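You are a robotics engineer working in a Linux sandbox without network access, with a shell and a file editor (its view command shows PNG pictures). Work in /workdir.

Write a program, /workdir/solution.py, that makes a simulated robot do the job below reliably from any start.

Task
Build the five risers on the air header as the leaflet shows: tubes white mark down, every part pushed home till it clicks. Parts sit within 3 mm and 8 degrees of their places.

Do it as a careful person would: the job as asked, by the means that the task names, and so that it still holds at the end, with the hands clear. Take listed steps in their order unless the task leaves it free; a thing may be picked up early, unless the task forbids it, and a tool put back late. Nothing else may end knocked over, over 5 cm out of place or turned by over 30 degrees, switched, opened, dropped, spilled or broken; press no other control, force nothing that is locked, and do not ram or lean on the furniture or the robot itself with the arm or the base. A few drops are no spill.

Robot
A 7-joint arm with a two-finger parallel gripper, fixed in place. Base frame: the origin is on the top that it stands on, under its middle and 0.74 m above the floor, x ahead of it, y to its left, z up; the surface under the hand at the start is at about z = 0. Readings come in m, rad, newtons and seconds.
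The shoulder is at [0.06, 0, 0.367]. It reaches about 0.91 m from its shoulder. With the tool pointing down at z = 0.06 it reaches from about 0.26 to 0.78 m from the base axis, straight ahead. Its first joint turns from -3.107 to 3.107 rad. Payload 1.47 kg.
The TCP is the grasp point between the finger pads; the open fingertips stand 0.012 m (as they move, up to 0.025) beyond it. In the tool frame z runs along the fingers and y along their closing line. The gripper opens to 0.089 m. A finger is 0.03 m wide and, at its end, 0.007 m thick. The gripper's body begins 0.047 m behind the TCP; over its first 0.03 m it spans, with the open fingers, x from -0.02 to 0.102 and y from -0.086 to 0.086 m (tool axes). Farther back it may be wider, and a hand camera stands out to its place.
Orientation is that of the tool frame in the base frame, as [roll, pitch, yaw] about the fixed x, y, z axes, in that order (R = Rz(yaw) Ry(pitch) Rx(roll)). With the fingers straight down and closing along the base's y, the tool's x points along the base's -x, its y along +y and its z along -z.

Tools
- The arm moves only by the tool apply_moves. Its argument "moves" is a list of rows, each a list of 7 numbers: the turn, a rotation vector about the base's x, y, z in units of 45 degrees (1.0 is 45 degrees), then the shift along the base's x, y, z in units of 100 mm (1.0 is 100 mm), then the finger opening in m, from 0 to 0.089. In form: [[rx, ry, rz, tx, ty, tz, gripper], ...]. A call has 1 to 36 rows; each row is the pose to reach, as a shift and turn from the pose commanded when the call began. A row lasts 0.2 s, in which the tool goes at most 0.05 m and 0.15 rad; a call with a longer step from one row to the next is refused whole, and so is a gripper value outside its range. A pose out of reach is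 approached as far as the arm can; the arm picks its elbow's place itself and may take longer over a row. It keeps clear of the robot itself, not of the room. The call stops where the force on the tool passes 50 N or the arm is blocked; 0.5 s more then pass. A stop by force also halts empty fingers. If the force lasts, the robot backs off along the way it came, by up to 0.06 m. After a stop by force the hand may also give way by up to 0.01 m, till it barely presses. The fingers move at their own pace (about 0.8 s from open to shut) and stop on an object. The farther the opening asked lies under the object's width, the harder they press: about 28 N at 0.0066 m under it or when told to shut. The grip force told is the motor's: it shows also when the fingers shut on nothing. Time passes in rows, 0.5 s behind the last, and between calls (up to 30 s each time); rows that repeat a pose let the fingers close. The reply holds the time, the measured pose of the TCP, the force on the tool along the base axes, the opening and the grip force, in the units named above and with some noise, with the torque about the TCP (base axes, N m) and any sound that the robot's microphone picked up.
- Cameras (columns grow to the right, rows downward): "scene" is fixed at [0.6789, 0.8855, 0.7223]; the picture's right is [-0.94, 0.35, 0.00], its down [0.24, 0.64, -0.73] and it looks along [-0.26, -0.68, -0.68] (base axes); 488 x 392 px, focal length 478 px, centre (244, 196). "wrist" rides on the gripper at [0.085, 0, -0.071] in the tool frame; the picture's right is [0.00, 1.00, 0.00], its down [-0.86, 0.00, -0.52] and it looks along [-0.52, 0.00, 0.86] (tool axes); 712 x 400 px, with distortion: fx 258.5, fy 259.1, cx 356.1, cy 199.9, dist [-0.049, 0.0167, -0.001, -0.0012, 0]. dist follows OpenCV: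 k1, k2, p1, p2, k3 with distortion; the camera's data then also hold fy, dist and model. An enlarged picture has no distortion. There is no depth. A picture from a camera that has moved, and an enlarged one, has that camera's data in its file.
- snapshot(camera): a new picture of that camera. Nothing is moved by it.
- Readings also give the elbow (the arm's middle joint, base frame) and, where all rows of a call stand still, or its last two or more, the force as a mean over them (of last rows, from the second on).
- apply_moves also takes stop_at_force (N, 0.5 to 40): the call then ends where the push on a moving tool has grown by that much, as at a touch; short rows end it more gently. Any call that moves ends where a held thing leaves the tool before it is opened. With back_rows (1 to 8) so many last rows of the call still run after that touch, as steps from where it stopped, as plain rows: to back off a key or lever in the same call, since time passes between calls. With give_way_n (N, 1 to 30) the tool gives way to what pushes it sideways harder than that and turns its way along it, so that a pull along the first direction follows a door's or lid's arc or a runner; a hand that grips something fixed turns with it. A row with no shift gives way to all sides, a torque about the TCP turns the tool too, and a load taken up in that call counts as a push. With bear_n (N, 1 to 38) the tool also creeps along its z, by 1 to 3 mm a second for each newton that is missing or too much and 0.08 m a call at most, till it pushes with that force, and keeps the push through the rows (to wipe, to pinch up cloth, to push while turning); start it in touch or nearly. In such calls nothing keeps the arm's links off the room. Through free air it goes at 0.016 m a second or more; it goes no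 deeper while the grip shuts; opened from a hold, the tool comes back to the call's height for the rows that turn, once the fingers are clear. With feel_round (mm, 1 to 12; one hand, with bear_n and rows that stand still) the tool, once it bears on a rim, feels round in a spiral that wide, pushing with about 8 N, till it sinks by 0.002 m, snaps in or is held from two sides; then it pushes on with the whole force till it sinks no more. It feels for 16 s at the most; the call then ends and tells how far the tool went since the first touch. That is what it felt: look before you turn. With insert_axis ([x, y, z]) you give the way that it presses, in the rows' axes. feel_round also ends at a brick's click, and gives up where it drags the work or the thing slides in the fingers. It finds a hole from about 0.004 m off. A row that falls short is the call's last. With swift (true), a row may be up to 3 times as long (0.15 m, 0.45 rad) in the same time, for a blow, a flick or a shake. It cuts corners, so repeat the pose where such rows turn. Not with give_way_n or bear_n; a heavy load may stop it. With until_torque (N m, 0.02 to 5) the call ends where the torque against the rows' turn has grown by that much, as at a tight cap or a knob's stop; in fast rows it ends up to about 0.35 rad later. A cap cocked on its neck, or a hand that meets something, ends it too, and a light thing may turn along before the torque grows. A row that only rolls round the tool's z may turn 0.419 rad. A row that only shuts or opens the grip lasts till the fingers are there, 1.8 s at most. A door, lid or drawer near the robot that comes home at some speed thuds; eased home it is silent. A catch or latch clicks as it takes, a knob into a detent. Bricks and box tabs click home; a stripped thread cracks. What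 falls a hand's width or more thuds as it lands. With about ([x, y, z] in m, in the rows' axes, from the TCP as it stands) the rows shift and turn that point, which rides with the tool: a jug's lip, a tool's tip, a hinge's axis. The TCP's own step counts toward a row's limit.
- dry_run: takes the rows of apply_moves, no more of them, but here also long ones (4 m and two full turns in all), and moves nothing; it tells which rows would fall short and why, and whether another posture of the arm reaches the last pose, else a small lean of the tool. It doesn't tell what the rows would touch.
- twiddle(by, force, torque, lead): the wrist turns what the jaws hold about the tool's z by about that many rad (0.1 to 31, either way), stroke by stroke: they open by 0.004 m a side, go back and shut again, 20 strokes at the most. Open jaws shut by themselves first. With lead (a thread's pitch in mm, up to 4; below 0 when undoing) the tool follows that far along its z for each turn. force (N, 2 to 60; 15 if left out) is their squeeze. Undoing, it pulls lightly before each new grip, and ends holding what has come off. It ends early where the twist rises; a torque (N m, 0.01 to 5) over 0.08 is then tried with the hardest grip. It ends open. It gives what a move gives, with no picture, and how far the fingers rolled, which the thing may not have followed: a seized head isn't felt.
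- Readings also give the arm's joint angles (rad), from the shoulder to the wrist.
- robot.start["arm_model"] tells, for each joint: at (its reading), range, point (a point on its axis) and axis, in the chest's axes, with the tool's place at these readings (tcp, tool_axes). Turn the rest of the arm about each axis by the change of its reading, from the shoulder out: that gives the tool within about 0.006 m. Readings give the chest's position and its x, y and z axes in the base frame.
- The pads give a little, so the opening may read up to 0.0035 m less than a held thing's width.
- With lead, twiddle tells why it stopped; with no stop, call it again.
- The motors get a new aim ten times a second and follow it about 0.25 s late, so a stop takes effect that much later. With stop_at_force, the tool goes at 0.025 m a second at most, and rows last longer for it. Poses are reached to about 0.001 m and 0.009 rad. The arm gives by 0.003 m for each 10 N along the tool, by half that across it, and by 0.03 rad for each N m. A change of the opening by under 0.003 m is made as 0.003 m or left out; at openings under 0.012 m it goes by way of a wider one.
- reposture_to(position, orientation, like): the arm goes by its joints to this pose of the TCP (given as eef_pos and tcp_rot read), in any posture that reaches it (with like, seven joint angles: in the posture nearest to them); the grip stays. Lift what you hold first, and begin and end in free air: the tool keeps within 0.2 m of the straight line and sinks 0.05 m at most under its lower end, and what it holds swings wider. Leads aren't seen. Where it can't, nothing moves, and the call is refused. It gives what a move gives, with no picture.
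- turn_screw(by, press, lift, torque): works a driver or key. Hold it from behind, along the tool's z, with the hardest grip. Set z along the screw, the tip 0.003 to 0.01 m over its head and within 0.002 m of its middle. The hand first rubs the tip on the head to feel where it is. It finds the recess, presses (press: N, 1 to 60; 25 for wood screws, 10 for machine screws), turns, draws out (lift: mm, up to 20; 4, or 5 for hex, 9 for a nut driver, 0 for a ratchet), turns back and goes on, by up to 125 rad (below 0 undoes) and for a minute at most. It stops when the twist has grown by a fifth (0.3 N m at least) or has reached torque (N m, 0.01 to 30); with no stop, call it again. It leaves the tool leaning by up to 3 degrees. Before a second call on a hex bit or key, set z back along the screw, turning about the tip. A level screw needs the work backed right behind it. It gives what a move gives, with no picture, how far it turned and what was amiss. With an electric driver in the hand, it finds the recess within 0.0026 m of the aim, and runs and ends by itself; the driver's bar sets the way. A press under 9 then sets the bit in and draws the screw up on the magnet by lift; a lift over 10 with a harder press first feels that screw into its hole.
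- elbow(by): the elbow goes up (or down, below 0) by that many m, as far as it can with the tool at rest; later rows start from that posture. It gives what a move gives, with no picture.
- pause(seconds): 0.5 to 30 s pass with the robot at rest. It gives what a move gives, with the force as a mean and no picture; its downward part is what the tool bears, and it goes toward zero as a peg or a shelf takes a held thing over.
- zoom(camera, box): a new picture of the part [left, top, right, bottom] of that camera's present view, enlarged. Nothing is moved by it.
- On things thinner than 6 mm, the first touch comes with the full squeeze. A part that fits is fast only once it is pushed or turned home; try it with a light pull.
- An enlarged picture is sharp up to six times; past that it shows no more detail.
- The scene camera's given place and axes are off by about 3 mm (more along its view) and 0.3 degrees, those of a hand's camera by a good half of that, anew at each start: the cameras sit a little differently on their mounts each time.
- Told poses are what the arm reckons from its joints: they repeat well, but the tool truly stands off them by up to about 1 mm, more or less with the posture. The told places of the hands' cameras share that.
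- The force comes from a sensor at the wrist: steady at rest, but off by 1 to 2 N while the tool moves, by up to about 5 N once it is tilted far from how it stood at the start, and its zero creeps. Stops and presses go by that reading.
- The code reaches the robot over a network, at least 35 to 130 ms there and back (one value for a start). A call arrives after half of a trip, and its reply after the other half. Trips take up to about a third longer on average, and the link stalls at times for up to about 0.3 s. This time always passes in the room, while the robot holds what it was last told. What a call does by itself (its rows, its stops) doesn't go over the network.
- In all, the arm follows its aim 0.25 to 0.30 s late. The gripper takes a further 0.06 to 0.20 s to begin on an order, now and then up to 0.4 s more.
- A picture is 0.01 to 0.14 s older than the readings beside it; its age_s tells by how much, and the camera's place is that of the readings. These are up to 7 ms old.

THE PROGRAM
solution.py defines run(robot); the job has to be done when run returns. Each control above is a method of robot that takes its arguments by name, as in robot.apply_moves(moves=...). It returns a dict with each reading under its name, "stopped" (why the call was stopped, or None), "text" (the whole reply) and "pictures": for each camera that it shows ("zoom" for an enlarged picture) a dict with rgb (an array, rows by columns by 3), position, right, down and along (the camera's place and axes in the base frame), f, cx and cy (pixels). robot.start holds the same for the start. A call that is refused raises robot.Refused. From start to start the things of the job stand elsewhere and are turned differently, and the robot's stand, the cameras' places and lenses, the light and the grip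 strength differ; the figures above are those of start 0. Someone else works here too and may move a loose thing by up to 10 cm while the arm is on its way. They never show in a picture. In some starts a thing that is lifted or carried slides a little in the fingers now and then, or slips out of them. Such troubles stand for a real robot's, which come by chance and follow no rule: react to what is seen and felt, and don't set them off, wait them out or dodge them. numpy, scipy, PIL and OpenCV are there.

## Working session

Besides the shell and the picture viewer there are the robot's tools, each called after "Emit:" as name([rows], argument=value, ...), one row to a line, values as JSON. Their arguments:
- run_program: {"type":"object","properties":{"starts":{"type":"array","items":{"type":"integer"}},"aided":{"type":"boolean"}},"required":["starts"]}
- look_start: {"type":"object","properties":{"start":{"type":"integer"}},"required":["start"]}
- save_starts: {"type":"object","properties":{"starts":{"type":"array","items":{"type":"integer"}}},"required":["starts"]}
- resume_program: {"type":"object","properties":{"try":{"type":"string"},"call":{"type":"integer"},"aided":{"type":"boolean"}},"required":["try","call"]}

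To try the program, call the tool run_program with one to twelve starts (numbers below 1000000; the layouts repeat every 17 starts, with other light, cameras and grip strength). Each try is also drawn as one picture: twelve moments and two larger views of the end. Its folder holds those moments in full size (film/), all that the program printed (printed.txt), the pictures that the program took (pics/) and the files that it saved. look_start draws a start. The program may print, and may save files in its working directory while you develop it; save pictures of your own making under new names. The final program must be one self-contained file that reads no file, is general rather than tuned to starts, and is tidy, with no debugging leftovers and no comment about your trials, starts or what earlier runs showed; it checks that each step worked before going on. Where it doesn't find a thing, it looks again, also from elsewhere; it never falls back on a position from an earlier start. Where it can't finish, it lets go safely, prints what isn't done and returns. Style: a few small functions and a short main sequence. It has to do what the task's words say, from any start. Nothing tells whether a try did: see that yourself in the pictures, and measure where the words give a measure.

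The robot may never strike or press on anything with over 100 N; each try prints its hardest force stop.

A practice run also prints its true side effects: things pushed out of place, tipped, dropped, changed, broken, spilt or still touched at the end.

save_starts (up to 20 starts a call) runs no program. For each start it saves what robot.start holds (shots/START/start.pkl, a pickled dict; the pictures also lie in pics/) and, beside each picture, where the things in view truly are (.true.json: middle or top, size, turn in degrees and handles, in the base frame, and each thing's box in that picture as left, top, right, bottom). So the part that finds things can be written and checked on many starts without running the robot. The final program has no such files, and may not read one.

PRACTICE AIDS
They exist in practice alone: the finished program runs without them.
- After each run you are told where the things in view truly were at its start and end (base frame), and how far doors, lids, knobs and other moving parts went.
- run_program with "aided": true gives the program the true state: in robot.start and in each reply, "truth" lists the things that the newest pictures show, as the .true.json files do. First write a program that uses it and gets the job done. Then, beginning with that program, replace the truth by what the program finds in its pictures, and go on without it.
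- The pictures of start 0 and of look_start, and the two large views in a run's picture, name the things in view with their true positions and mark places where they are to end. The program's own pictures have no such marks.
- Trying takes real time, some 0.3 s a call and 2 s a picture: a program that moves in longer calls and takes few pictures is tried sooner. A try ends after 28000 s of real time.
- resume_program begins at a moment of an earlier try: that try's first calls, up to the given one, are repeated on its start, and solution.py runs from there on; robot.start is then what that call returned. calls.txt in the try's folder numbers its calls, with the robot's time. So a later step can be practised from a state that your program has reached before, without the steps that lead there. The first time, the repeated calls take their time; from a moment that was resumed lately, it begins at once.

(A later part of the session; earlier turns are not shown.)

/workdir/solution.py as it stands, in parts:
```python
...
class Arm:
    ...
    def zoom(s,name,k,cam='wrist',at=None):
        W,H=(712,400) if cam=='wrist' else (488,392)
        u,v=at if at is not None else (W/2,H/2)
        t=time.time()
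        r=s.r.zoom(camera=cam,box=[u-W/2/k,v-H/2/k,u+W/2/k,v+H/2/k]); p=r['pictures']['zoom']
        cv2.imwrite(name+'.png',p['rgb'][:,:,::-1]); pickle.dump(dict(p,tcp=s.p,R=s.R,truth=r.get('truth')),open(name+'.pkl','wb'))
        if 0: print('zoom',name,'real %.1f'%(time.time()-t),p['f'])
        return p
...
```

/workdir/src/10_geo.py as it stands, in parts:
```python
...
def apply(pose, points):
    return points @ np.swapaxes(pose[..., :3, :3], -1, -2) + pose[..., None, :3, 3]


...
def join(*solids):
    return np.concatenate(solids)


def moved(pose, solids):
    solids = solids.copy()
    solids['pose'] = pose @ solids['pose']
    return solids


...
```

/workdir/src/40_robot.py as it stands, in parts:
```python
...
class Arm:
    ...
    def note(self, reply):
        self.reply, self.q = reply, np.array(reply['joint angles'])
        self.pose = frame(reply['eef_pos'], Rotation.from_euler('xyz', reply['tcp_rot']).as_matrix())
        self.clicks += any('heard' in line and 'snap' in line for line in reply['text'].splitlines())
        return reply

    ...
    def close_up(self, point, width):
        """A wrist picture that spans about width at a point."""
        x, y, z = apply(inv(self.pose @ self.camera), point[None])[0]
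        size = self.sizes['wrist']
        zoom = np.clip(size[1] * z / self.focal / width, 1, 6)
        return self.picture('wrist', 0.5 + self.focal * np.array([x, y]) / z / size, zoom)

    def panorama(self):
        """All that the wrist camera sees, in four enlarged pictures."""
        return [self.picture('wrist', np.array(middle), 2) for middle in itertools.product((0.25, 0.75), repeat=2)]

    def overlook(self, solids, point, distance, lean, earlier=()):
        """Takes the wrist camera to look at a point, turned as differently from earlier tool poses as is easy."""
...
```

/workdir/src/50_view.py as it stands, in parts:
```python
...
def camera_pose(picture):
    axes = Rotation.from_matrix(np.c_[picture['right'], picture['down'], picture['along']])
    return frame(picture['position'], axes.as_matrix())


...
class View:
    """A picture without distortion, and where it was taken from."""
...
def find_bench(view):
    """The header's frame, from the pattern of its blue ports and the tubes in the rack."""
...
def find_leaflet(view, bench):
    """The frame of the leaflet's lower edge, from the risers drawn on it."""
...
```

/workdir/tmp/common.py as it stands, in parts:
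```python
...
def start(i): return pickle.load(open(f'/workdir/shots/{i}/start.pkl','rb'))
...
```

View /workdir/tmp/a.png

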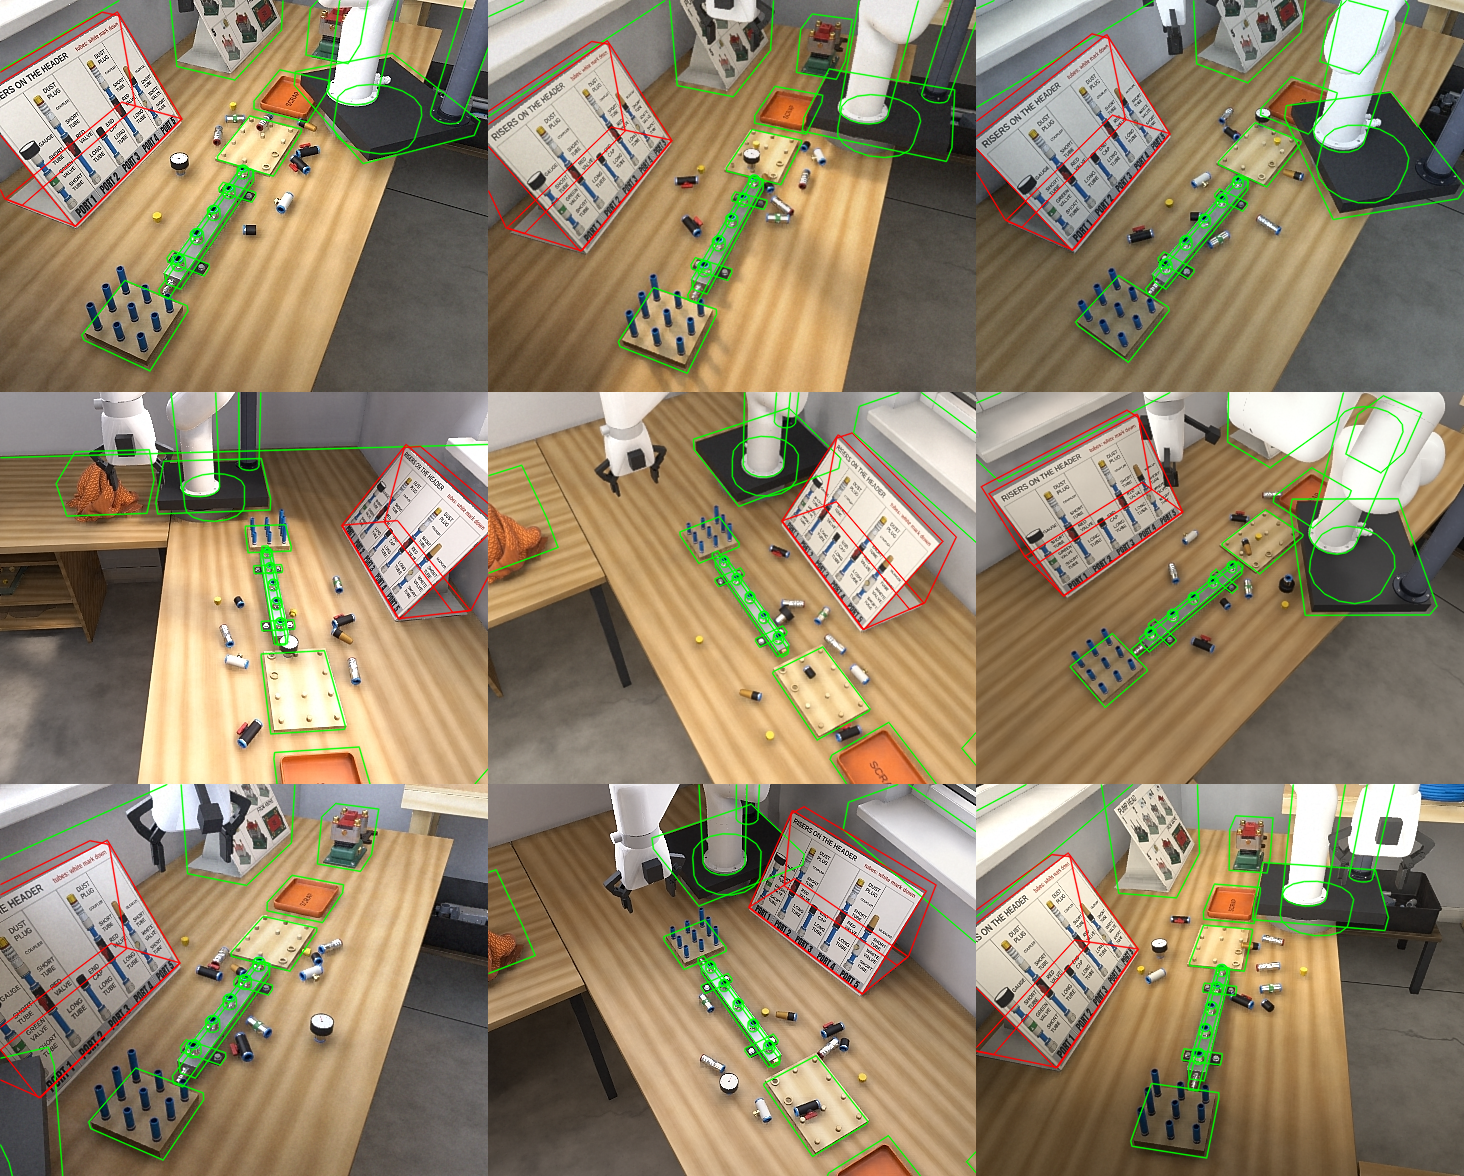

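View /workdir/tmp/b.png

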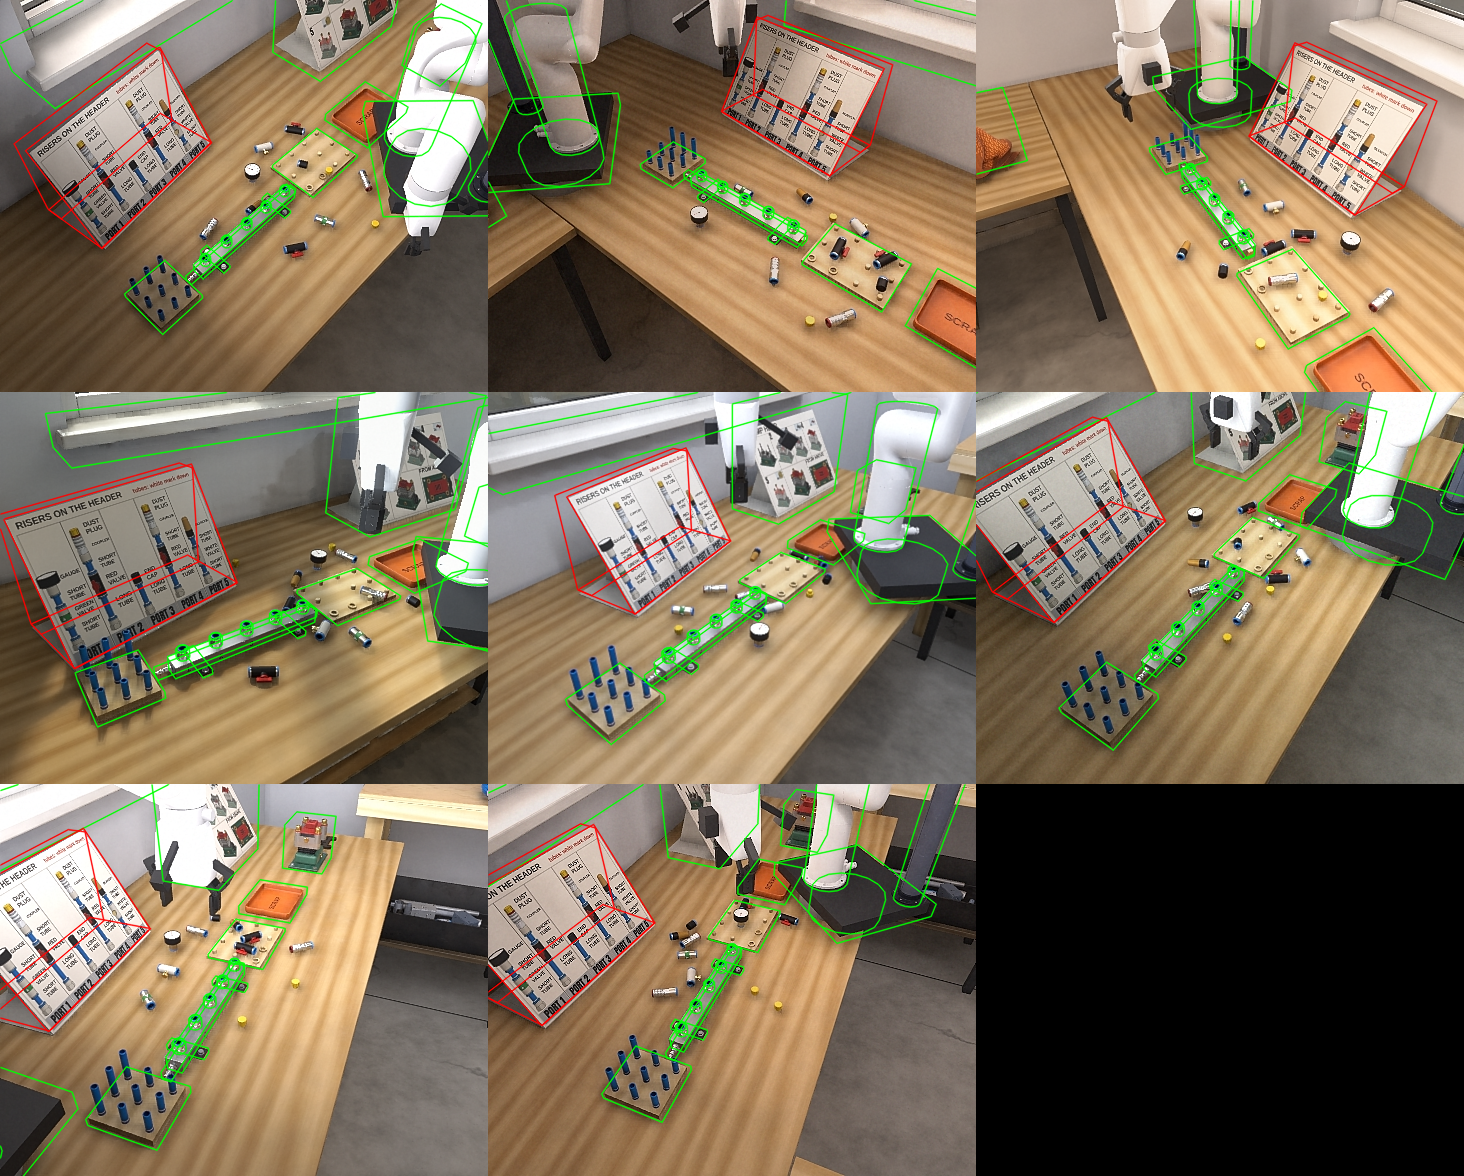

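```bash
cd /workdir; df -h . | tail -1; cat > dev/hook.py <<'E'

# ---- dev hooks
import signal, time, pickle, traceback
signal.alarm(5000)
np.set_printoptions(precision=3, suppress=True, linewidth=200)
T0 = time.time()
def log(*a): print('%5.0f' % (time.time() - T0), *a, file=open('log.txt', 'a'))
_picture = Arm.picture
SHOTS = [0]; TAG = ['']
def picture(self, camera, middle, zoom):
    v = _picture(self, camera, middle, zoom)
    p = dict(self.reply['pictures']['zoom']); p['png'] = cv2.imencode('.png', p.pop('rgb'))[1]
    v.number = SHOTS[0]
    pickle.dump(dict(p, tool=self.pose, q=self.q, view=v.pose, tag=TAG[0], opening=self.reply['opening'], truth=self.reply.get('truth')), open('v%03d.pkl' % SHOTS[0], 'wb')); SHOTS[0] += 1
    return v
Arm.picture = picture
_trace = Arm.trace
def trace(self, corners, pose):
    ok = _trace(self, corners, pose)
    if not ok: log('TRACE FAILED at', self.q, 'corners', np.array(corners), self.reply['stopped'])
    return ok
Arm.trace = trace
E
cat > dev/survey.py <<'E'
def run(robot):
    arm = Arm(robot); p = robot.start['pictures']['scene']; v = View(p, camera_pose(p))
    bench, s = find_bench(v); leaflet, s2 = find_leaflet(v, bench)
    pickle.dump(dict(bench=bench, leaflet=leaflet, camera=arm.camera), open('first.pkl', 'wb'))
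    solids = join(STAND, moved(bench, join(HEADER, BOARDS, TABLE, ROOM, box(-330, 480, -250, 280, 0, 85))), moved(leaflet, LEAFLET))
    seen = []
    for k, (x, y) in enumerate([(0, -0.05), (0, 0.12), (0.33, 0.14), (0.33, -0.12), (0.16, 0)]):
        TAG[0] = 'survey%d' % k; t = time.time()
        try:
            arm.overlook(solids, apply(bench, np.array([(x, y, 0.)]))[0], 0.33, 0.0)
        except Setback as e: log('setback', e); continue
        log(TAG[0], arm.q, np.degrees(np.arccos(-(arm.pose @ arm.camera)[2, 2])).round(), time.time() - t)
        if k == 0: TAG[0] = 'wide'; arm.picture('wrist', np.array([.5, .5]), 1); TAG[0] = 'survey0'
        arm.panorama()
    solids = join(STAND, moved(bench, join(HEADER, BOARDS, TABLE, ROOM, box(-330, 480, -250, 280, 0, 45))), moved(leaflet, LEAFLET))
    for k in range(4):
        TAG[0] = 'cal%d' % k; t = time.time()
        try: arm.overlook(solids, (bench @ PORTS[2])[:3, 3], 0.22, 0.4, seen)
        except Setback as e: log('setback', e); continue
        seen.append(arm.pose); log(TAG[0], arm.q, time.time() - t)
        for port in PORTS[::2]: arm.close_up((bench @ port)[:3, 3], 0.07)
E
cat src/*.py dev/hook.py dev/survey.py > solution.py
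```

```text
/dev/vda        252G  1.7G   80G   3% /
```

Emit:
run_program(starts=[0,4])

```text
start 0: the program crashed; ended at 12 s after 9 calls; force stops 0; side effects: none; picture: runs/029_start0/film.png
truly, at the start (base frame, m): short blue tube middle [0.688, 0.46, 0.031], turned -135.0 degrees; green-banded check valve middle [0.327, -0.12, 0.01], turned -107.0 degrees; short blue tube middle [0.66, 0.432, 0.031], turned -135.0 degrees; push-in gauge middle [0.517, 0.035, 0.022], turned 122.0 degrees; long blue tube middle [0.752, 0.397, 0.044], turned -135.0 degrees; red-handled valve middle [0.208, 0.069, 0.012], turned 88.0 degrees; short blue tube middle [0.631, 0.404, 0.031], turned -135.0 degrees; push-in coupler middle [0.393, -0.063, 0.01], turned 157.0 degrees; yellow dust plug middle [0.602, 0.171, 0.01], turned 108.0 degrees; long blue tube middle [0.723, 0.368, 0.044], turned -135.0 degrees; black end cap middle [0.433, 0.269, 0.01], turned -111.0 degrees; long blue tube middle [0.695, 0.34, 0.044], turned -135.0 degrees; red-handled valve middle [0.254, 0.114, 0.01], turned 11.0 degrees; short blue tube middle [0.72, 0.429, 0.031], turned -135.0 degrees; push-in coupler middle [0.265, -0.065, 0.02], turned 131.0 degrees; yellow dust plug middle [0.312, -0.177, 0.01], turned 116.0 degrees
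truly, at the end (base frame, m): short blue tube middle [0.688, 0.46, 0.031], turned -135.0 degrees; green-banded check valve middle [0.327, -0.12, 0.01], turned -107.0 degrees; short blue tube middle [0.66, 0.432, 0.031], turned -135.0 degrees; push-in gauge middle [0.517, 0.035, 0.022], turned 122.0 degrees; long blue tube middle [0.752, 0.397, 0.044], turned -135.0 degrees; red-handled valve middle [0.208, 0.069, 0.012], turned 88.0 degrees; short blue tube middle [0.631, 0.404, 0.031], turned -135.0 degrees; push-in coupler middle [0.393, -0.063, 0.01], turned 157.0 degrees; yellow dust plug middle [0.602, 0.171, 0.01], turned 108.0 degrees; long blue tube middle [0.723, 0.368, 0.044], turned -135.0 degrees; black end cap middle [0.433, 0.269, 0.01], turned -111.0 degrees; long blue tube middle [0.695, 0.34, 0.044], turned -135.0 degrees; red-handled valve middle [0.254, 0.114, 0.01], turned 11.0 degrees; short blue tube middle [0.72, 0.429, 0.031], turned -135.0 degrees; push-in coupler middle [0.265, -0.065, 0.02], turned 131.0 degrees; short blue tube middle [0.692, 0.4, 0.031], turned -135.0 degrees
solution.py:461: RuntimeWarning: invalid value encountered in arccos
  aslant = np.arccos(-(pose @ self.camera)[2, 2]) - lean
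Traceback (most recent call last):
  File "solution.py", line 598, in run
    if k == 0: TAG[0] = 'wide'; arm.picture('wrist', np.array([.5, .5]), 1); TAG[0] = 'survey0'
                                ~~~~~~~~~~~^^^^^^^^^^^^^^^^^^^^^^^^^^^^^^^^
  File "solution.py", line 574, in picture
    v = _picture(self, camera, middle, zoom)
  File "solution.py", line 433, in picture
    picture = self.note(self.robot.zoom(camera=camera, box=np.maximum(bounds, 0).tolist()))['pictures']['zoom']
              ~~~~~~~~~^^^^^^^^^^^^^^^^^^^^^^^^^^^^^^^^^^^^^^^^^^^^^^^^^^^^^^^^^^^^^^^^^^^^
  File "solution.py", line 368, in note
    self.reply, self.q = reply, np.array(reply['joint angles'])
                                         ~~~~~^^^^^^^^^^^^^^^^
KeyError: 'joint angles'

start 4: the program crashed; ended at 4 s after 4 calls; force stops 0; side effects: none; picture: runs/029_start4/film.png
truly, at the start (base frame, m): short blue tube middle [0.138, -0.289, 0.031], turned 0.0 degrees; green-banded check valve middle [0.561, -0.112, 0.01], turned -155.0 degrees; short blue tube middle [0.178, -0.289, 0.031], turned 0.0 degrees; push-in gauge middle [0.519, -0.207, 0.018], turned 21.0 degrees; long blue tube middle [0.138, -0.199, 0.044], turned 0.0 degrees; red-handled valve middle [0.322, -0.097, 0.012], turned 122.0 degrees; short blue tube middle [0.218, -0.289, 0.031], turned 0.0 degrees; push-in coupler middle [0.648, -0.133, 0.01], turned -79.0 degrees; yellow dust plug middle [0.776, -0.401, 0.01], turned 9.0 degrees; long blue tube middle [0.178, -0.199, 0.044], turned 0.0 degrees; black end cap middle [0.688, -0.238, 0.02], turned 93.0 degrees; long blue tube middle [0.218, -0.199, 0.044], turned 0.0 degrees; red-handled valve middle [0.848, -0.243, 0.012],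 turned -7.0 degrees; short blue tube middle [0.138, -0.244, 0.031], turned 0.0 degrees; push-in coupler middle [0.492, -0.158, 0.01], turned 148.0 degrees; yellow dust plug middle [0.477, -0.426, 0.01], turned 149.0 degrees
truly, at the end (base frame, m): short blue tube middle [0.138, -0.289, 0.031], turned 0.0 degrees; green-banded check valve middle [0.561, -0.112, 0.01], turned -155.0 degrees; short blue tube middle [0.178, -0.289, 0.031], turned 0.0 degrees; push-in gauge middle [0.519, -0.207, 0.018], turned 21.0 degrees; long blue tube middle [0.138, -0.199, 0.044], turned 0.0 degrees; red-handled valve middle [0.322, -0.097, 0.012], turned 122.0 degrees; short blue tube middle [0.218, -0.289, 0.031], turned 0.0 degrees; push-in coupler middle [0.648, -0.133, 0.01], turned -79.0 degrees; yellow dust plug middle [0.776, -0.401, 0.01], turned 9.0 degrees; long blue tube middle [0.178, -0.199, 0.044], turned 0.0 degrees; black end cap middle [0.688, -0.238, 0.02], turned 93.0 degrees; long blue tube middle [0.218, -0.199, 0.044], turned 0.0 degrees; red-handled valve middle [0.848, -0.243, 0.012], turned -7.0 degrees; short blue tube middle [0.138, -0.244, 0.031], turned 0.0 degrees; push-in coupler middle [0.492, -0.158, 0.01], turned 148.0 degrees; yellow dust plug middle [0.477, -0.426, 0.01], turned 149.0 degrees
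Traceback (most recent call last):
  File "solution.py", line 598, in run
    if k == 0: TAG[0] = 'wide'; arm.picture('wrist', np.array([.5, .5]), 1); TAG[0] = 'survey0'
                                ~~~~~~~~~~~^^^^^^^^^^^^^^^^^^^^^^^^^^^^^^^^
  File "solution.py", line 574, in picture
    v = _picture(self, camera, middle, zoom)
  File "solution.py", line 433, in picture
    picture = self.note(self.robot.zoom(camera=camera, box=np.maximum(bounds, 0).tolist()))['pictures']['zoom']
              ~~~~~~~~~^^^^^^^^^^^^^^^^^^^^^^^^^^^^^^^^^^^^^^^^^^^^^^^^^^^^^^^^^^^^^^^^^^^^
  File "solution.py", line 368, in note
    self.reply, self.q = reply, np.array(reply['joint angles'])
                                         ~~~~~^^^^^^^^^^^^^^^^
KeyError: 'joint angles'
```

```bash
cd /workdir; python3 - <<'E'
import re
s=open('src/40_robot.py').read()
s=s.replace("picture = self.note(self.robot.zoom(camera=camera, box=np.maximum(bounds, 0).tolist()))['pictures']['zoom']","picture = self.robot.zoom(camera=camera, box=np.maximum(bounds, 0).tolist())['pictures']['zoom']")
s=s.replace("aslant = np.arccos(-(pose @ self.camera)[2, 2]) - lean","aslant = np.linalg.norm((pose @ self.camera)[:2, 2])")
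open('src/40_robot.py','w').write(s)
s=open('dev/hook.py').read()
s=s.replace("""    v = _picture(self, camera, middle, zoom)
    p = dict(self.reply['pictures']['zoom']);""","""    v = _picture(self, camera, middle, zoom)
    p = dict(v.raw);""").replace("_picture = Arm.picture","""_init = View.__init__
def init(self, picture, pose): _init(self, picture, pose); self.raw = picture
View.__init__ = init
_picture = Arm.picture""")
open('dev/hook.py','w').write(s)
E
sed -i 's/np.degrees(np.arccos(-(arm.pose @ arm.camera)\[2, 2\])).round()/(arm.pose @ arm.camera)[2, 2].round(2)/' dev/survey.py
cat src/*.py dev/hook.py dev/survey.py > solution.py
```

```text
(no output)
```

Emit:
run_program(starts=[0,4])

```text
start 0: the program ran to its end; ended at 50 s after 70 calls; force stops 0; side effects: none; picture: runs/030_start0/film.png
truly, at the start (base frame, m): short blue tube middle [0.688, 0.46, 0.031], turned -135.0 degrees; green-banded check valve middle [0.327, -0.12, 0.01], turned -107.0 degrees; short blue tube middle [0.66, 0.432, 0.031], turned -135.0 degrees; push-in gauge middle [0.517, 0.035, 0.022], turned 122.0 degrees; long blue tube middle [0.752, 0.397, 0.044], turned -135.0 degrees; red-handled valve middle [0.208, 0.069, 0.012], turned 88.0 degrees; short blue tube middle [0.631, 0.404, 0.031], turned -135.0 degrees; push-in coupler middle [0.393, -0.063, 0.01], turned 157.0 degrees; yellow dust plug middle [0.602, 0.171, 0.01], turned 108.0 degrees; long blue tube middle [0.723, 0.368, 0.044], turned -135.0 degrees; black end cap middle [0.433, 0.269, 0.01], turned -111.0 degrees; long blue tube middle [0.695, 0.34, 0.044], turned -135.0 degrees; red-handled valve middle [0.254, 0.114, 0.01], turned 11.0 degrees; short blue tube middle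 [0.72, 0.429, 0.031], turned -135.0 degrees; push-in coupler middle [0.265, -0.065, 0.02], turned 131.0 degrees; yellow dust plug middle [0.312, -0.177, 0.01], turned 116.0 degrees
truly, at the end (base frame, m): short blue tube middle [0.688, 0.46, 0.031], turned -135.0 degrees; green-banded check valve middle [0.327, -0.12, 0.01], turned -107.0 degrees; short blue tube middle [0.66, 0.432, 0.031], turned -135.0 degrees; push-in gauge middle [0.517, 0.035, 0.022], turned 122.0 degrees; long blue tube middle [0.752, 0.397, 0.044], turned -135.0 degrees; red-handled valve middle [0.208, 0.069, 0.012], turned 88.0 degrees; short blue tube middle [0.631, 0.404, 0.031], turned -135.0 degrees; push-in coupler middle [0.393, -0.063, 0.01], turned 157.0 degrees; yellow dust plug middle [0.602, 0.171, 0.01], turned 108.0 degrees; long blue tube middle [0.723, 0.368, 0.044], turned -135.0 degrees; black end cap middle [0.433, 0.269, 0.01], turned -111.0 degrees; long blue tube middle [0.695, 0.34, 0.044], turned -135.0 degrees; red-handled valve middle [0.254, 0.114, 0.01], turned 11.0 degrees; short blue tube middle [0.72, 0.429, 0.031], turned -135.0 degrees; push-in coupler middle [0.265, -0.065, 0.02], turned 131.0 degrees; short blue tube middle [0.692, 0.4, 0.031], turned -135.0 degrees

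start 4: the program ran to its end; ended at 48 s after 63 calls; force stops 0; side effects: none; picture: runs/030_start4/film.png
truly, at the start (base frame, m): short blue tube middle [0.138, -0.289, 0.031], turned 0.0 degrees; green-banded check valve middle [0.561, -0.112, 0.01], turned -155.0 degrees; short blue tube middle [0.178, -0.289, 0.031], turned 0.0 degrees; push-in gauge middle [0.519, -0.207, 0.018], turned 21.0 degrees; long blue tube middle [0.138, -0.199, 0.044], turned 0.0 degrees; red-handled valve middle [0.322, -0.097, 0.012], turned 122.0 degrees; short blue tube middle [0.218, -0.289, 0.031], turned 0.0 degrees; push-in coupler middle [0.648, -0.133, 0.01], turned -79.0 degrees; yellow dust plug middle [0.776, -0.401, 0.01], turned 9.0 degrees; long blue tube middle [0.178, -0.199, 0.044], turned 0.0 degrees; black end cap middle [0.688, -0.238, 0.02], turned 93.0 degrees; long blue tube middle [0.218, -0.199, 0.044], turned 0.0 degrees; red-handled valve middle [0.848, -0.243, 0.012], turned -7.0 degrees; short blue tube middle [0.138, -0.244, 0.031], turned 0.0 degrees; push-in coupler middle [0.492, -0.158, 0.01], turned 148.0 degrees; yellow dust plug middle [0.477, -0.426, 0.01], turned 149.0 degrees
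truly, at the end (base frame, m): short blue tube middle [0.138, -0.289, 0.031], turned 0.0 degrees; green-banded check valve middle [0.561, -0.112, 0.01], turned -155.0 degrees; short blue tube middle [0.178, -0.289, 0.031], turned 0.0 degrees; push-in gauge middle [0.519, -0.207, 0.018], turned 21.0 degrees; long blue tube middle [0.138, -0.199, 0.044], turned 0.0 degrees; short blue tube middle [0.218, -0.289, 0.031], turned 0.0 degrees; push-in coupler middle [0.648, -0.133, 0.01], turned -79.0 degrees; yellow dust plug middle [0.776, -0.401, 0.01], turned 9.0 degrees; long blue tube middle [0.178, -0.199, 0.044], turned 0.0 degrees; black end cap middle [0.688, -0.238, 0.02], turned 93.0 degrees; long blue tube middle [0.218, -0.199, 0.044], turned 0.0 degrees; red-handled valve middle [0.848, -0.243, 0.012], turned -7.0 degrees; short blue tube middle [0.138, -0.244, 0.031], turned 0.0 degrees; push-in coupler middle [0.492, -0.158, 0.01], turned 148.0 degrees; yellow dust plug middle [0.477, -0.426, 0.01], turned 149.0 degrees; short blue tube middle [0.178, -0.244, 0.031], turned 0.0 degrees
```

```bash
cd /workdir; cat runs/030_*/log.txt
```

```text
    4 survey0 [-1.285 -0.38   2.091  2.18  -0.297  0.817  1.831] -1.0 2.8125452995300293
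    8 survey1 [-1.669 -0.457  2.094  2.162 -0.232  0.595  1.473] -1.0 1.3685190677642822
   13 survey2 [-1.607 -0.417  1.562  2.37  -0.002  1.133  2.238] -1.0 2.275212049484253
   20 survey3 [ 0.574 -0.592  0.538  2.834 -0.007  1.295  2.539] -1.0 5.229970932006836
   26 survey4 [-1.028 -0.351  1.662  2.339 -0.11   1.091  2.227] -1.0 3.6101815700531006
   29 cal0 [-1.431 -0.482  2.073  2.307  0.086  0.562  2.278] 1.4510729312896729
   35 cal1 [-0.496  0.438  0.824  2.227  0.084  0.503 -0.515] 4.572055339813232
   40 cal2 [-0.972  0.747  1.129  2.264 -0.002  0.618 -2.4  ] 3.319903612136841
   44 cal3 [-0.248  0.391  0.728  2.175 -0.225  0.616 -0.958] 2.9440112113952637
    3 survey0 [-0.846  0.07   0.361  2.37  -0.915  0.642  1.815] -1.0 2.5318498611450195
    8 TRACE FAILED at [-0.721 -0.03   0.456  2.429 -0.771  0.721  1.901] corners [[-0.846  0.07   0.361  2.37  -0.915  0.642  1.815]
 [-1.176 -0.15   1.127  2.501 -0.604  0.773  1.973]] None
   10 survey1 [-1.136 -0.138  1.089  2.499 -0.618  0.782  1.981] -1.0 3.062243700027466
   14 survey2 [-0.408  0.686  0.438  1.567 -1.002  0.726  1.375] -1.0 2.505385160446167
   19 survey3 [-0.712  0.918  0.408  1.216 -0.801  0.637  0.806] -1.0 2.1186060905456543
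   23 survey4 [-0.787  0.279  0.351  2.183 -1.023  0.302  1.241] -1.0 2.0768678188323975
   27 cal0 [-0.817  0.223  0.375  2.335 -0.826  0.579  0.948] 1.4196746349334717
   31 cal1 [-0.712  0.244  0.134  2.224 -0.264  0.719  1.976] 2.258931875228882
   37 cal2 [-0.838  0.23   0.218  2.264  0.154  0.637 -1.532] 5.256127119064331
   41 cal3 [-1.611  0.541  1.066  2.121 -0.541  0.967 -2.574] 2.083529233932495
```

Emit:
run_program(starts=[1,2,3,5,6,7,8,9])

```text
start 1: the program ran to its end; ended at 45 s after 65 calls; force stops 0; side effects: none; picture: runs/031_start1/film.png
truly, at the start (base frame, m): short blue tube middle [0.812, -0.161, 0.031], turned -180.0 degrees; green-banded check valve middle [0.438, -0.108, 0.01], turned 16.0 degrees; short blue tube middle [0.772, -0.161, 0.031], turned -180.0 degrees; push-in gauge middle [0.285, -0.226, 0.032], turned -156.0 degrees; long blue tube middle [0.812, -0.251, 0.044], turned -180.0 degrees; red-handled valve middle [0.526, -0.273, 0.012], turned -35.0 degrees; short blue tube middle [0.732, -0.161, 0.031], turned -180.0 degrees; push-in coupler middle [0.395, -0.11, 0.01], turned 151.0 degrees; yellow dust plug middle [0.203, -0.242, 0.02], turned 20.0 degrees; long blue tube middle [0.772, -0.251, 0.044], turned -180.0 degrees; black end cap middle [0.144, -0.121, 0.01], turned 82.0 degrees; long blue tube middle [0.732, -0.251, 0.044], turned -180.0 degrees; red-handled valve middle [0.401, -0.352, 0.01], turned 28.0 degrees; short blue tube middle [0.812, -0.206, 0.031], turned -180.0 degrees; push-in coupler middle [0.281, -0.088, 0.01], turned 94.0 degrees; yellow dust plug middle [0.342, -0.339, 0.01], turned 91.0 degrees
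truly, at the end (base frame, m): short blue tube middle [0.812, -0.161, 0.031], turned -180.0 degrees; green-banded check valve middle [0.438, -0.108, 0.01], turned 16.0 degrees; short blue tube middle [0.772, -0.161, 0.031], turned -180.0 degrees; push-in gauge middle [0.285, -0.226, 0.032], turned -156.0 degrees; long blue tube middle [0.812, -0.251, 0.044], turned -180.0 degrees; red-handled valve middle [0.526, -0.273, 0.012], turned -35.0 degrees; short blue tube middle [0.732, -0.161, 0.031], turned -180.0 degrees; push-in coupler middle [0.395, -0.11, 0.01], turned 151.0 degrees; yellow dust plug middle [0.203, -0.242, 0.02], turned 20.0 degrees; long blue tube middle [0.772, -0.251, 0.044], turned -180.0 degrees; black end cap middle [0.144, -0.121, 0.01], turned 82.0 degrees; long blue tube middle [0.732, -0.251, 0.044], turned -180.0 degrees; red-handled valve middle [0.401, -0.352, 0.01], turned 28.0 degrees; short blue tube middle [0.812, -0.206, 0.031], turned -180.0 degrees; push-in coupler middle [0.281, -0.088, 0.01], turned 94.0 degrees; yellow dust plug middle [0.342, -0.339, 0.01], turned 91.0 degrees

start 2: the program ran to its end; ended at 49 s after 59 calls; force stops 0; side effects: none; picture: runs/031_start2/film.png
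truly, at the start (base frame, m): short blue tube middle [0.617, 0.39, 0.031], turned -135.0 degrees; green-banded check valve middle [0.4, 0.19, 0.01], turned 115.0 degrees; short blue tube middle [0.589, 0.361, 0.031], turned -135.0 degrees; push-in gauge middle [0.202, -0.168, 0.032], turned 162.0 degrees; long blue tube middle [0.681, 0.326, 0.044], turned -135.0 degrees; red-handled valve middle [0.569, 0.14, 0.012], turned 97.0 degrees; short blue tube middle [0.561, 0.333, 0.031], turned -135.0 degrees; push-in coupler middle [0.291, -0.231, 0.01], turned -39.0 degrees; yellow dust plug middle [0.184, -0.083, 0.02], turned -68.0 degrees; long blue tube middle [0.653, 0.298, 0.044], turned -135.0 degrees; black end cap middle [0.438, 0.116, 0.01], turned 77.0 degrees; long blue tube middle [0.624, 0.269, 0.044], turned -135.0 degrees; red-handled valve middle [0.289, -0.147, 0.013], turned -128.0 degrees; short blue tube middle [0.649, 0.358, 0.031], turned -135.0 degrees; push-in coupler middle [0.28, 0.172, 0.01], turned 37.0 degrees; yellow dust plug middle [0.493, 0.066, 0.01], turned 4.0 degrees
truly, at the end (base frame, m): short blue tube middle [0.617, 0.39, 0.031], turned -135.0 degrees; green-banded check valve middle [0.4, 0.19, 0.01], turned 115.0 degrees; short blue tube middle [0.589, 0.361, 0.031], turned -135.0 degrees; push-in gauge middle [0.202, -0.168, 0.032], turned 162.0 degrees; long blue tube middle [0.681, 0.326, 0.044], turned -135.0 degrees; red-handled valve middle [0.569, 0.14, 0.012], turned 97.0 degrees; short blue tube middle [0.561, 0.333, 0.031], turned -135.0 degrees; push-in coupler middle [0.291, -0.231, 0.01], turned -39.0 degrees; yellow dust plug middle [0.184, -0.083, 0.02], turned -68.0 degrees; long blue tube middle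 [0.653, 0.298, 0.044], turned -135.0 degrees; black end cap middle [0.438, 0.116, 0.01], turned 77.0 degrees; long blue tube middle [0.624, 0.269, 0.044], turned -135.0 degrees; red-handled valve middle [0.289, -0.147, 0.013], turned -128.0 degrees; short blue tube middle [0.649, 0.358, 0.031], turned -135.0 degrees; push-in coupler middle [0.28, 0.172, 0.01], turned 37.0 degrees; yellow dust plug middle [0.493, 0.066, 0.01], turned 4.0 degrees

start 3: the program ran to its end; ended at 46 s after 66 calls; force stops 0; side effects: none; picture: runs/031_start3/film.png
truly, at the start (base frame, m): short blue tube middle [0.188, 0.161, 0.031], turned 0.0 degrees; green-banded check valve middle [0.465, 0.37, 0.01], turned -93.0 degrees; short blue tube middle [0.228, 0.161, 0.031], turned 0.0 degrees; push-in gauge middle [0.696, 0.199, 0.032], turned 41.0 degrees; long blue tube middle [0.188, 0.251, 0.044], turned 0.0 degrees; red-handled valve middle [0.595, 0.349, 0.01], turned -160.0 degrees; short blue tube middle [0.268, 0.161, 0.031], turned 0.0 degrees; push-in coupler middle [0.75, 0.336, 0.01], turned 83.0 degrees; yellow dust plug middle [0.566, 0.232, 0.009], turned 68.0 degrees; long blue tube middle [0.228, 0.251, 0.044], turned 0.0 degrees; black end cap middle [0.516, 0.1, 0.01], turned -70.0 degrees; long blue tube middle [0.268, 0.251, 0.044], turned 0.0 degrees; red-handled valve middle [0.878, 0.095, 0.01], turned -131.0 degrees; short blue tube middle [0.188, 0.206, 0.031], turned 0.0 degrees; push-in coupler middle [0.629, 0.064, 0.01], turned -76.0 degrees; yellow dust plug middle [0.509, 0.045, 0.01], turned 66.0 degrees
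truly, at the end (base frame, m): short blue tube middle [0.188, 0.161, 0.031], turned 0.0 degrees; green-banded check valve middle [0.465, 0.37, 0.01], turned -93.0 degrees; short blue tube middle [0.228, 0.161, 0.031], turned 0.0 degrees; push-in gauge middle [0.696, 0.199, 0.032], turned 41.0 degrees; long blue tube middle [0.188, 0.251, 0.044], turned 0.0 degrees; red-handled valve middle [0.595, 0.349, 0.01], turned -160.0 degrees; short blue tube middle [0.268, 0.161, 0.031], turned 0.0 degrees; push-in coupler middle [0.75, 0.336, 0.01], turned 83.0 degrees; yellow dust plug middle [0.566, 0.232, 0.009], turned 68.0 degrees; long blue tube middle [0.228, 0.251, 0.044], turned 0.0 degrees; black end cap middle [0.516, 0.1, 0.01], turned -70.0 degrees; long blue tube middle [0.268, 0.251, 0.044], turned 0.0 degrees; red-handled valve middle [0.878, 0.095, 0.01], turned -131.0 degrees; short blue tube middle [0.188, 0.206, 0.031], turned 0.0 degrees; push-in coupler middle [0.629, 0.064, 0.01], turned -76.0 degrees; yellow dust plug middle [0.509, 0.045, 0.01], turned 66.0 degrees

start 5: the program ran to its end; ended at 49 s after 61 calls; force stops 0; side effects: none; picture: runs/031_start5/film.png
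truly, at the start (base frame, m): short blue tube middle [0.617, 0.39, 0.031], turned -135.0 degrees; green-banded check valve middle [0.281, 0.106, 0.01], turned -178.0 degrees; short blue tube middle [0.589, 0.361, 0.031], turned -135.0 degrees; push-in gauge middle [0.177, 0.094, 0.022], turned 24.0 degrees; long blue tube middle [0.681, 0.326, 0.044], turned -135.0 degrees; red-handled valve middle [0.397, 0.266, 0.012], turned 65.0 degrees; short blue tube middle [0.561, 0.333, 0.031], turned -135.0 degrees; push-in coupler middle [0.191, -0.254, 0.01], turned 91.0 degrees; yellow dust plug middle [0.189, 0.16, 0.01], turned 62.0 degrees; long blue tube middle [0.653, 0.298, 0.044], turned -135.0 degrees; black end cap middle [0.343, 0.153, 0.01], turned 34.0 degrees; long blue tube middle [0.624, 0.269, 0.044], turned -135.0 degrees; red-handled valve middle [0.296, -0.158, 0.012], turned 80.0 degrees; short blue tube middle [0.649, 0.358, 0.031], turned -135.0 degrees; push-in coupler middle [0.484, 0.052, 0.01], turned 16.0 degrees; yellow dust plug middle [0.245, -0.066, 0.02], turned 42.0 degrees
truly, at the end (base frame, m): short blue tube middle [0.617, 0.39, 0.031], turned -135.0 degrees; green-banded check valve middle [0.281, 0.106, 0.01], turned -178.0 degrees; short blue tube middle [0.589, 0.361, 0.031], turned -135.0 degrees; push-in gauge middle [0.177, 0.094, 0.022], turned 24.0 degrees; long blue tube middle [0.681, 0.326, 0.044], turned -135.0 degrees; red-handled valve middle [0.397, 0.266, 0.012], turned 65.0 degrees; short blue tube middle [0.561, 0.333, 0.031], turned -135.0 degrees; push-in coupler middle [0.191, -0.254, 0.01], turned 91.0 degrees; yellow dust plug middle [0.189, 0.16, 0.01], turned 62.0 degrees; long blue tube middle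 [0.653, 0.298, 0.044], turned -135.0 degrees; black end cap middle [0.343, 0.153, 0.01], turned 34.0 degrees; long blue tube middle [0.624, 0.269, 0.044], turned -135.0 degrees; red-handled valve middle [0.296, -0.158, 0.012], turned 80.0 degrees; short blue tube middle [0.649, 0.358, 0.031], turned -135.0 degrees; push-in coupler middle [0.484, 0.052, 0.01], turned 16.0 degrees; yellow dust plug middle [0.245, -0.066, 0.02], turned 42.0 degrees

start 6: the program ran to its end; ended at 46 s after 67 calls; force stops 0; side effects: none; picture: runs/031_start6/film.png
truly, at the start (base frame, m): short blue tube middle [-0.001, -0.267, 0.031], turned -45.0 degrees; green-banded check valve middle [0.179, -0.497, 0.01], turned 113.0 degrees; short blue tube middle [0.028, -0.295, 0.031], turned -45.0 degrees; push-in gauge middle [0.12, -0.595, 0.022], turned 122.0 degrees; long blue tube middle [0.063, -0.203, 0.044], turned -45.0 degrees; red-handled valve middle [0.139, -0.446, 0.01], turned 84.0 degrees; short blue tube middle [0.056, -0.323, 0.031], turned -45.0 degrees; push-in coupler middle [0.383, -0.758, 0.01], turned 14.0 degrees; yellow dust plug middle [0.381, -0.695, 0.009], turned 141.0 degrees; long blue tube middle [0.091, -0.231, 0.044], turned -45.0 degrees; black end cap middle [0.346, -0.704, 0.01], turned 80.0 degrees; long blue tube middle [0.12, -0.259, 0.044], turned -45.0 degrees; red-handled valve middle [0.38, -0.466, 0.012], turned 131.0 degrees; short blue tube middle [0.031, -0.235, 0.031], turned -45.0 degrees; push-in coupler middle [0.426, -0.502, 0.01], turned -130.0 degrees; yellow dust plug middle [0.518, -0.446, 0.01], turned -72.0 degrees
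truly, at the end (base frame, m): short blue tube middle [-0.001, -0.267, 0.031], turned -45.0 degrees; green-banded check valve middle [0.179, -0.497, 0.01], turned 113.0 degrees; short blue tube middle [0.028, -0.295, 0.031], turned -45.0 degrees; push-in gauge middle [0.12, -0.595, 0.022], turned 122.0 degrees; long blue tube middle [0.063, -0.203, 0.044], turned -45.0 degrees; red-handled valve middle [0.139, -0.446, 0.01], turned 84.0 degrees; short blue tube middle [0.056, -0.323, 0.031], turned -45.0 degrees; push-in coupler middle [0.383, -0.758, 0.01], turned 14.0 degrees; yellow dust plug middle [0.381, -0.695, 0.009], turned 141.0 degrees; long blue tube middle [0.091, -0.231, 0.044], turned -45.0 degrees; black end cap middle [0.346, -0.704, 0.01], turned 80.0 degrees; long blue tube middle [0.12, -0.259, 0.044], turned -45.0 degrees; red-handled valve middle [0.38, -0.466, 0.012], turned 131.0 degrees; short blue tube middle [0.031, -0.235, 0.031], turned -45.0 degrees; push-in coupler middle [0.426, -0.502, 0.01], turned -130.0 degrees; short blue tube middle [0.059, -0.263, 0.031], turned -45.0 degrees

start 7: the program ran to its end; ended at 48 s after 66 calls; force stops 0; side effects: none; picture: runs/031_start7/film.png
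truly, at the start (base frame, m): short blue tube middle [0.188, -0.239, 0.031], turned 0.0 degrees; green-banded check valve middle [0.426, -0.265, 0.01], turned -91.0 degrees; short blue tube middle [0.228, -0.239, 0.031], turned 0.0 degrees; push-in gauge middle [0.661, -0.335, 0.022], turned -98.0 degrees; long blue tube middle [0.188, -0.149, 0.044], turned 0.0 degrees; red-handled valve middle [0.797, -0.217, 0.02], turned -9.0 degrees; short blue tube middle [0.268, -0.239, 0.031], turned 0.0 degrees; push-in coupler middle [0.687, -0.08, 0.01], turned 13.0 degrees; yellow dust plug middle [0.791, -0.062, 0.01], turned -132.0 degrees; long blue tube middle [0.228, -0.149, 0.044], turned 0.0 degrees; black end cap middle [0.699, -0.041, 0.01], turned -137.0 degrees; long blue tube middle [0.268, -0.149, 0.044], turned 0.0 degrees; red-handled valve middle [0.646, -0.04, 0.01], turned 177.0 degrees; short blue tube middle [0.188, -0.194, 0.031], turned 0.0 degrees; push-in coupler middle [0.586, -0.336, 0.01], turned -63.0 degrees; yellow dust plug middle [0.527, -0.154, 0.01], turned 92.0 degrees
truly, at the end (base frame, m): short blue tube middle [0.188, -0.239, 0.031], turned 0.0 degrees; green-banded check valve middle [0.426, -0.265, 0.01], turned -91.0 degrees; short blue tube middle [0.228, -0.239, 0.031], turned 0.0 degrees; push-in gauge middle [0.661, -0.335, 0.022], turned -98.0 degrees; long blue tube middle [0.188, -0.149, 0.044], turned 0.0 degrees; red-handled valve middle [0.797, -0.217, 0.02], turned -9.0 degrees; short blue tube middle [0.268, -0.239, 0.031], turned 0.0 degrees; push-in coupler middle [0.687, -0.08, 0.01], turned 13.0 degrees; yellow dust plug middle [0.791, -0.062, 0.01], turned -132.0 degrees; long blue tube middle [0.228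, -0.149, 0.044], turned 0.0 degrees; black end cap middle [0.699, -0.041, 0.01], turned -137.0 degrees; long blue tube middle [0.268, -0.149, 0.044], turned 0.0 degrees; red-handled valve middle [0.646, -0.04, 0.01], turned 177.0 degrees; short blue tube middle [0.188, -0.194, 0.031], turned 0.0 degrees; push-in coupler middle [0.586, -0.336, 0.01], turned -63.0 degrees; yellow dust plug middle [0.527, -0.154, 0.01], turned 92.0 degrees

start 8: the program ran to its end; ended at 40 s after 62 calls; force stops 0; side effects: none; picture: runs/031_start8/film.png
truly, at the start (base frame, m): short blue tube middle [0.812, -0.161, 0.031], turned -180.0 degrees; green-banded check valve middle [0.384, -0.067, 0.01], turned 19.0 degrees; short blue tube middle [0.772, -0.161, 0.031], turned -180.0 degrees; push-in gauge middle [0.283, -0.369, 0.022], turned -95.0 degrees; long blue tube middle [0.812, -0.251, 0.044], turned -180.0 degrees; red-handled valve middle [0.434, -0.127, 0.01], turned 154.0 degrees; short blue tube middle [0.732, -0.161, 0.031], turned -180.0 degrees; push-in coupler middle [0.297, -0.079, 0.01], turned 18.0 degrees; yellow dust plug middle [0.366, -0.396, 0.01], turned 79.0 degrees; long blue tube middle [0.772, -0.251, 0.044], turned -180.0 degrees; black end cap middle [0.447, -0.069, 0.01], turned 133.0 degrees; long blue tube middle [0.732, -0.251, 0.044], turned -180.0 degrees; red-handled valve middle [0.11, -0.355, 0.012], turned -177.0 degrees; short blue tube middle [0.812, -0.206, 0.031], turned -180.0 degrees; push-in coupler middle [0.171, -0.074, 0.01], turned 167.0 degrees; yellow dust plug middle [0.304, 0.011, 0.01], turned 50.0 degrees
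truly, at the end (base frame, m): short blue tube middle [0.812, -0.161, 0.031], turned -180.0 degrees; green-banded check valve middle [0.384, -0.067, 0.01], turned 19.0 degrees; short blue tube middle [0.772, -0.161, 0.031], turned -180.0 degrees; push-in gauge middle [0.283, -0.369, 0.022], turned -95.0 degrees; long blue tube middle [0.812, -0.251, 0.044], turned -180.0 degrees; red-handled valve middle [0.434, -0.127, 0.01], turned 154.0 degrees; short blue tube middle [0.732, -0.161, 0.031], turned -180.0 degrees; push-in coupler middle [0.297, -0.079, 0.01], turned 18.0 degrees; yellow dust plug middle [0.366, -0.396, 0.01], turned 79.0 degrees; long blue tube middle [0.772, -0.251, 0.044], turned -180.0 degrees; black end cap middle [0.447, -0.069, 0.01], turned 133.0 degrees; long blue tube middle [0.732, -0.251, 0.044], turned -180.0 degrees; red-handled valve middle [0.11, -0.355, 0.012], turned -177.0 degrees; short blue tube middle [0.812, -0.206, 0.031], turned -180.0 degrees; push-in coupler middle [0.171, -0.074, 0.01], turned 167.0 degrees; yellow dust plug middle [0.304, 0.011, 0.01], turned 50.0 degrees

start 9: the program ran to its end; ended at 40 s after 62 calls; force stops 0; side effects: none; picture: runs/031_start9/film.png
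truly, at the start (base frame, m): short blue tube middle [0.688, 0.46, 0.031], turned -135.0 degrees; green-banded check valve middle [0.297, 0.201, 0.01], turned 67.0 degrees; short blue tube middle [0.66, 0.432, 0.031], turned -135.0 degrees; push-in gauge middle [0.477, 0.057, 0.022], turned 107.0 degrees; long blue tube middle [0.752, 0.397, 0.044], turned -135.0 degrees; red-handled valve middle [0.376, 0.286, 0.01], turned 102.0 degrees; short blue tube middle [0.631, 0.404, 0.031], turned -135.0 degrees; push-in coupler middle [0.59, 0.219, 0.01], turned -30.0 degrees; yellow dust plug middle [0.272, 0.049, 0.02], turned 104.0 degrees; long blue tube middle [0.723, 0.368, 0.044], turned -135.0 degrees; black end cap middle [0.34, 0.023, 0.02], turned -109.0 degrees; long blue tube middle [0.695, 0.34, 0.044], turned -135.0 degrees; red-handled valve middle [0.35, -0.117, 0.012], turned 76.0 degrees; short blue tube middle [0.72, 0.429, 0.031], turned -135.0 degrees; push-in coupler middle [0.175, 0.075, 0.01], turned -169.0 degrees; yellow dust plug middle [0.172, 0.216, 0.01], turned 49.0 degrees
truly, at the end (base frame, m): short blue tube middle [0.688, 0.46, 0.031], turned -135.0 degrees; green-banded check valve middle [0.297, 0.201, 0.01], turned 67.0 degrees; short blue tube middle [0.66, 0.432, 0.031], turned -135.0 degrees; push-in gauge middle [0.477, 0.057, 0.022], turned 107.0 degrees; long blue tube middle [0.752, 0.397, 0.044], turned -135.0 degrees; red-handled valve middle [0.376, 0.286, 0.01], turned 102.0 degrees; short blue tube middle [0.631, 0.404, 0.031], turned -135.0 degrees; push-in coupler middle [0.59, 0.219, 0.01], turned -30.0 degrees; yellow dust plug middle [0.272, 0.049, 0.02], turned 104.0 degrees; long blue tube middle [0.723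, 0.368, 0.044], turned -135.0 degrees; black end cap middle [0.34, 0.023, 0.02], turned -109.0 degrees; long blue tube middle [0.695, 0.34, 0.044], turned -135.0 degrees; red-handled valve middle [0.35, -0.117, 0.012], turned 76.0 degrees; short blue tube middle [0.72, 0.429, 0.031], turned -135.0 degrees; push-in coupler middle [0.175, 0.075, 0.01], turned -169.0 degrees; yellow dust plug middle [0.172, 0.216, 0.01], turned 49.0 degrees
```

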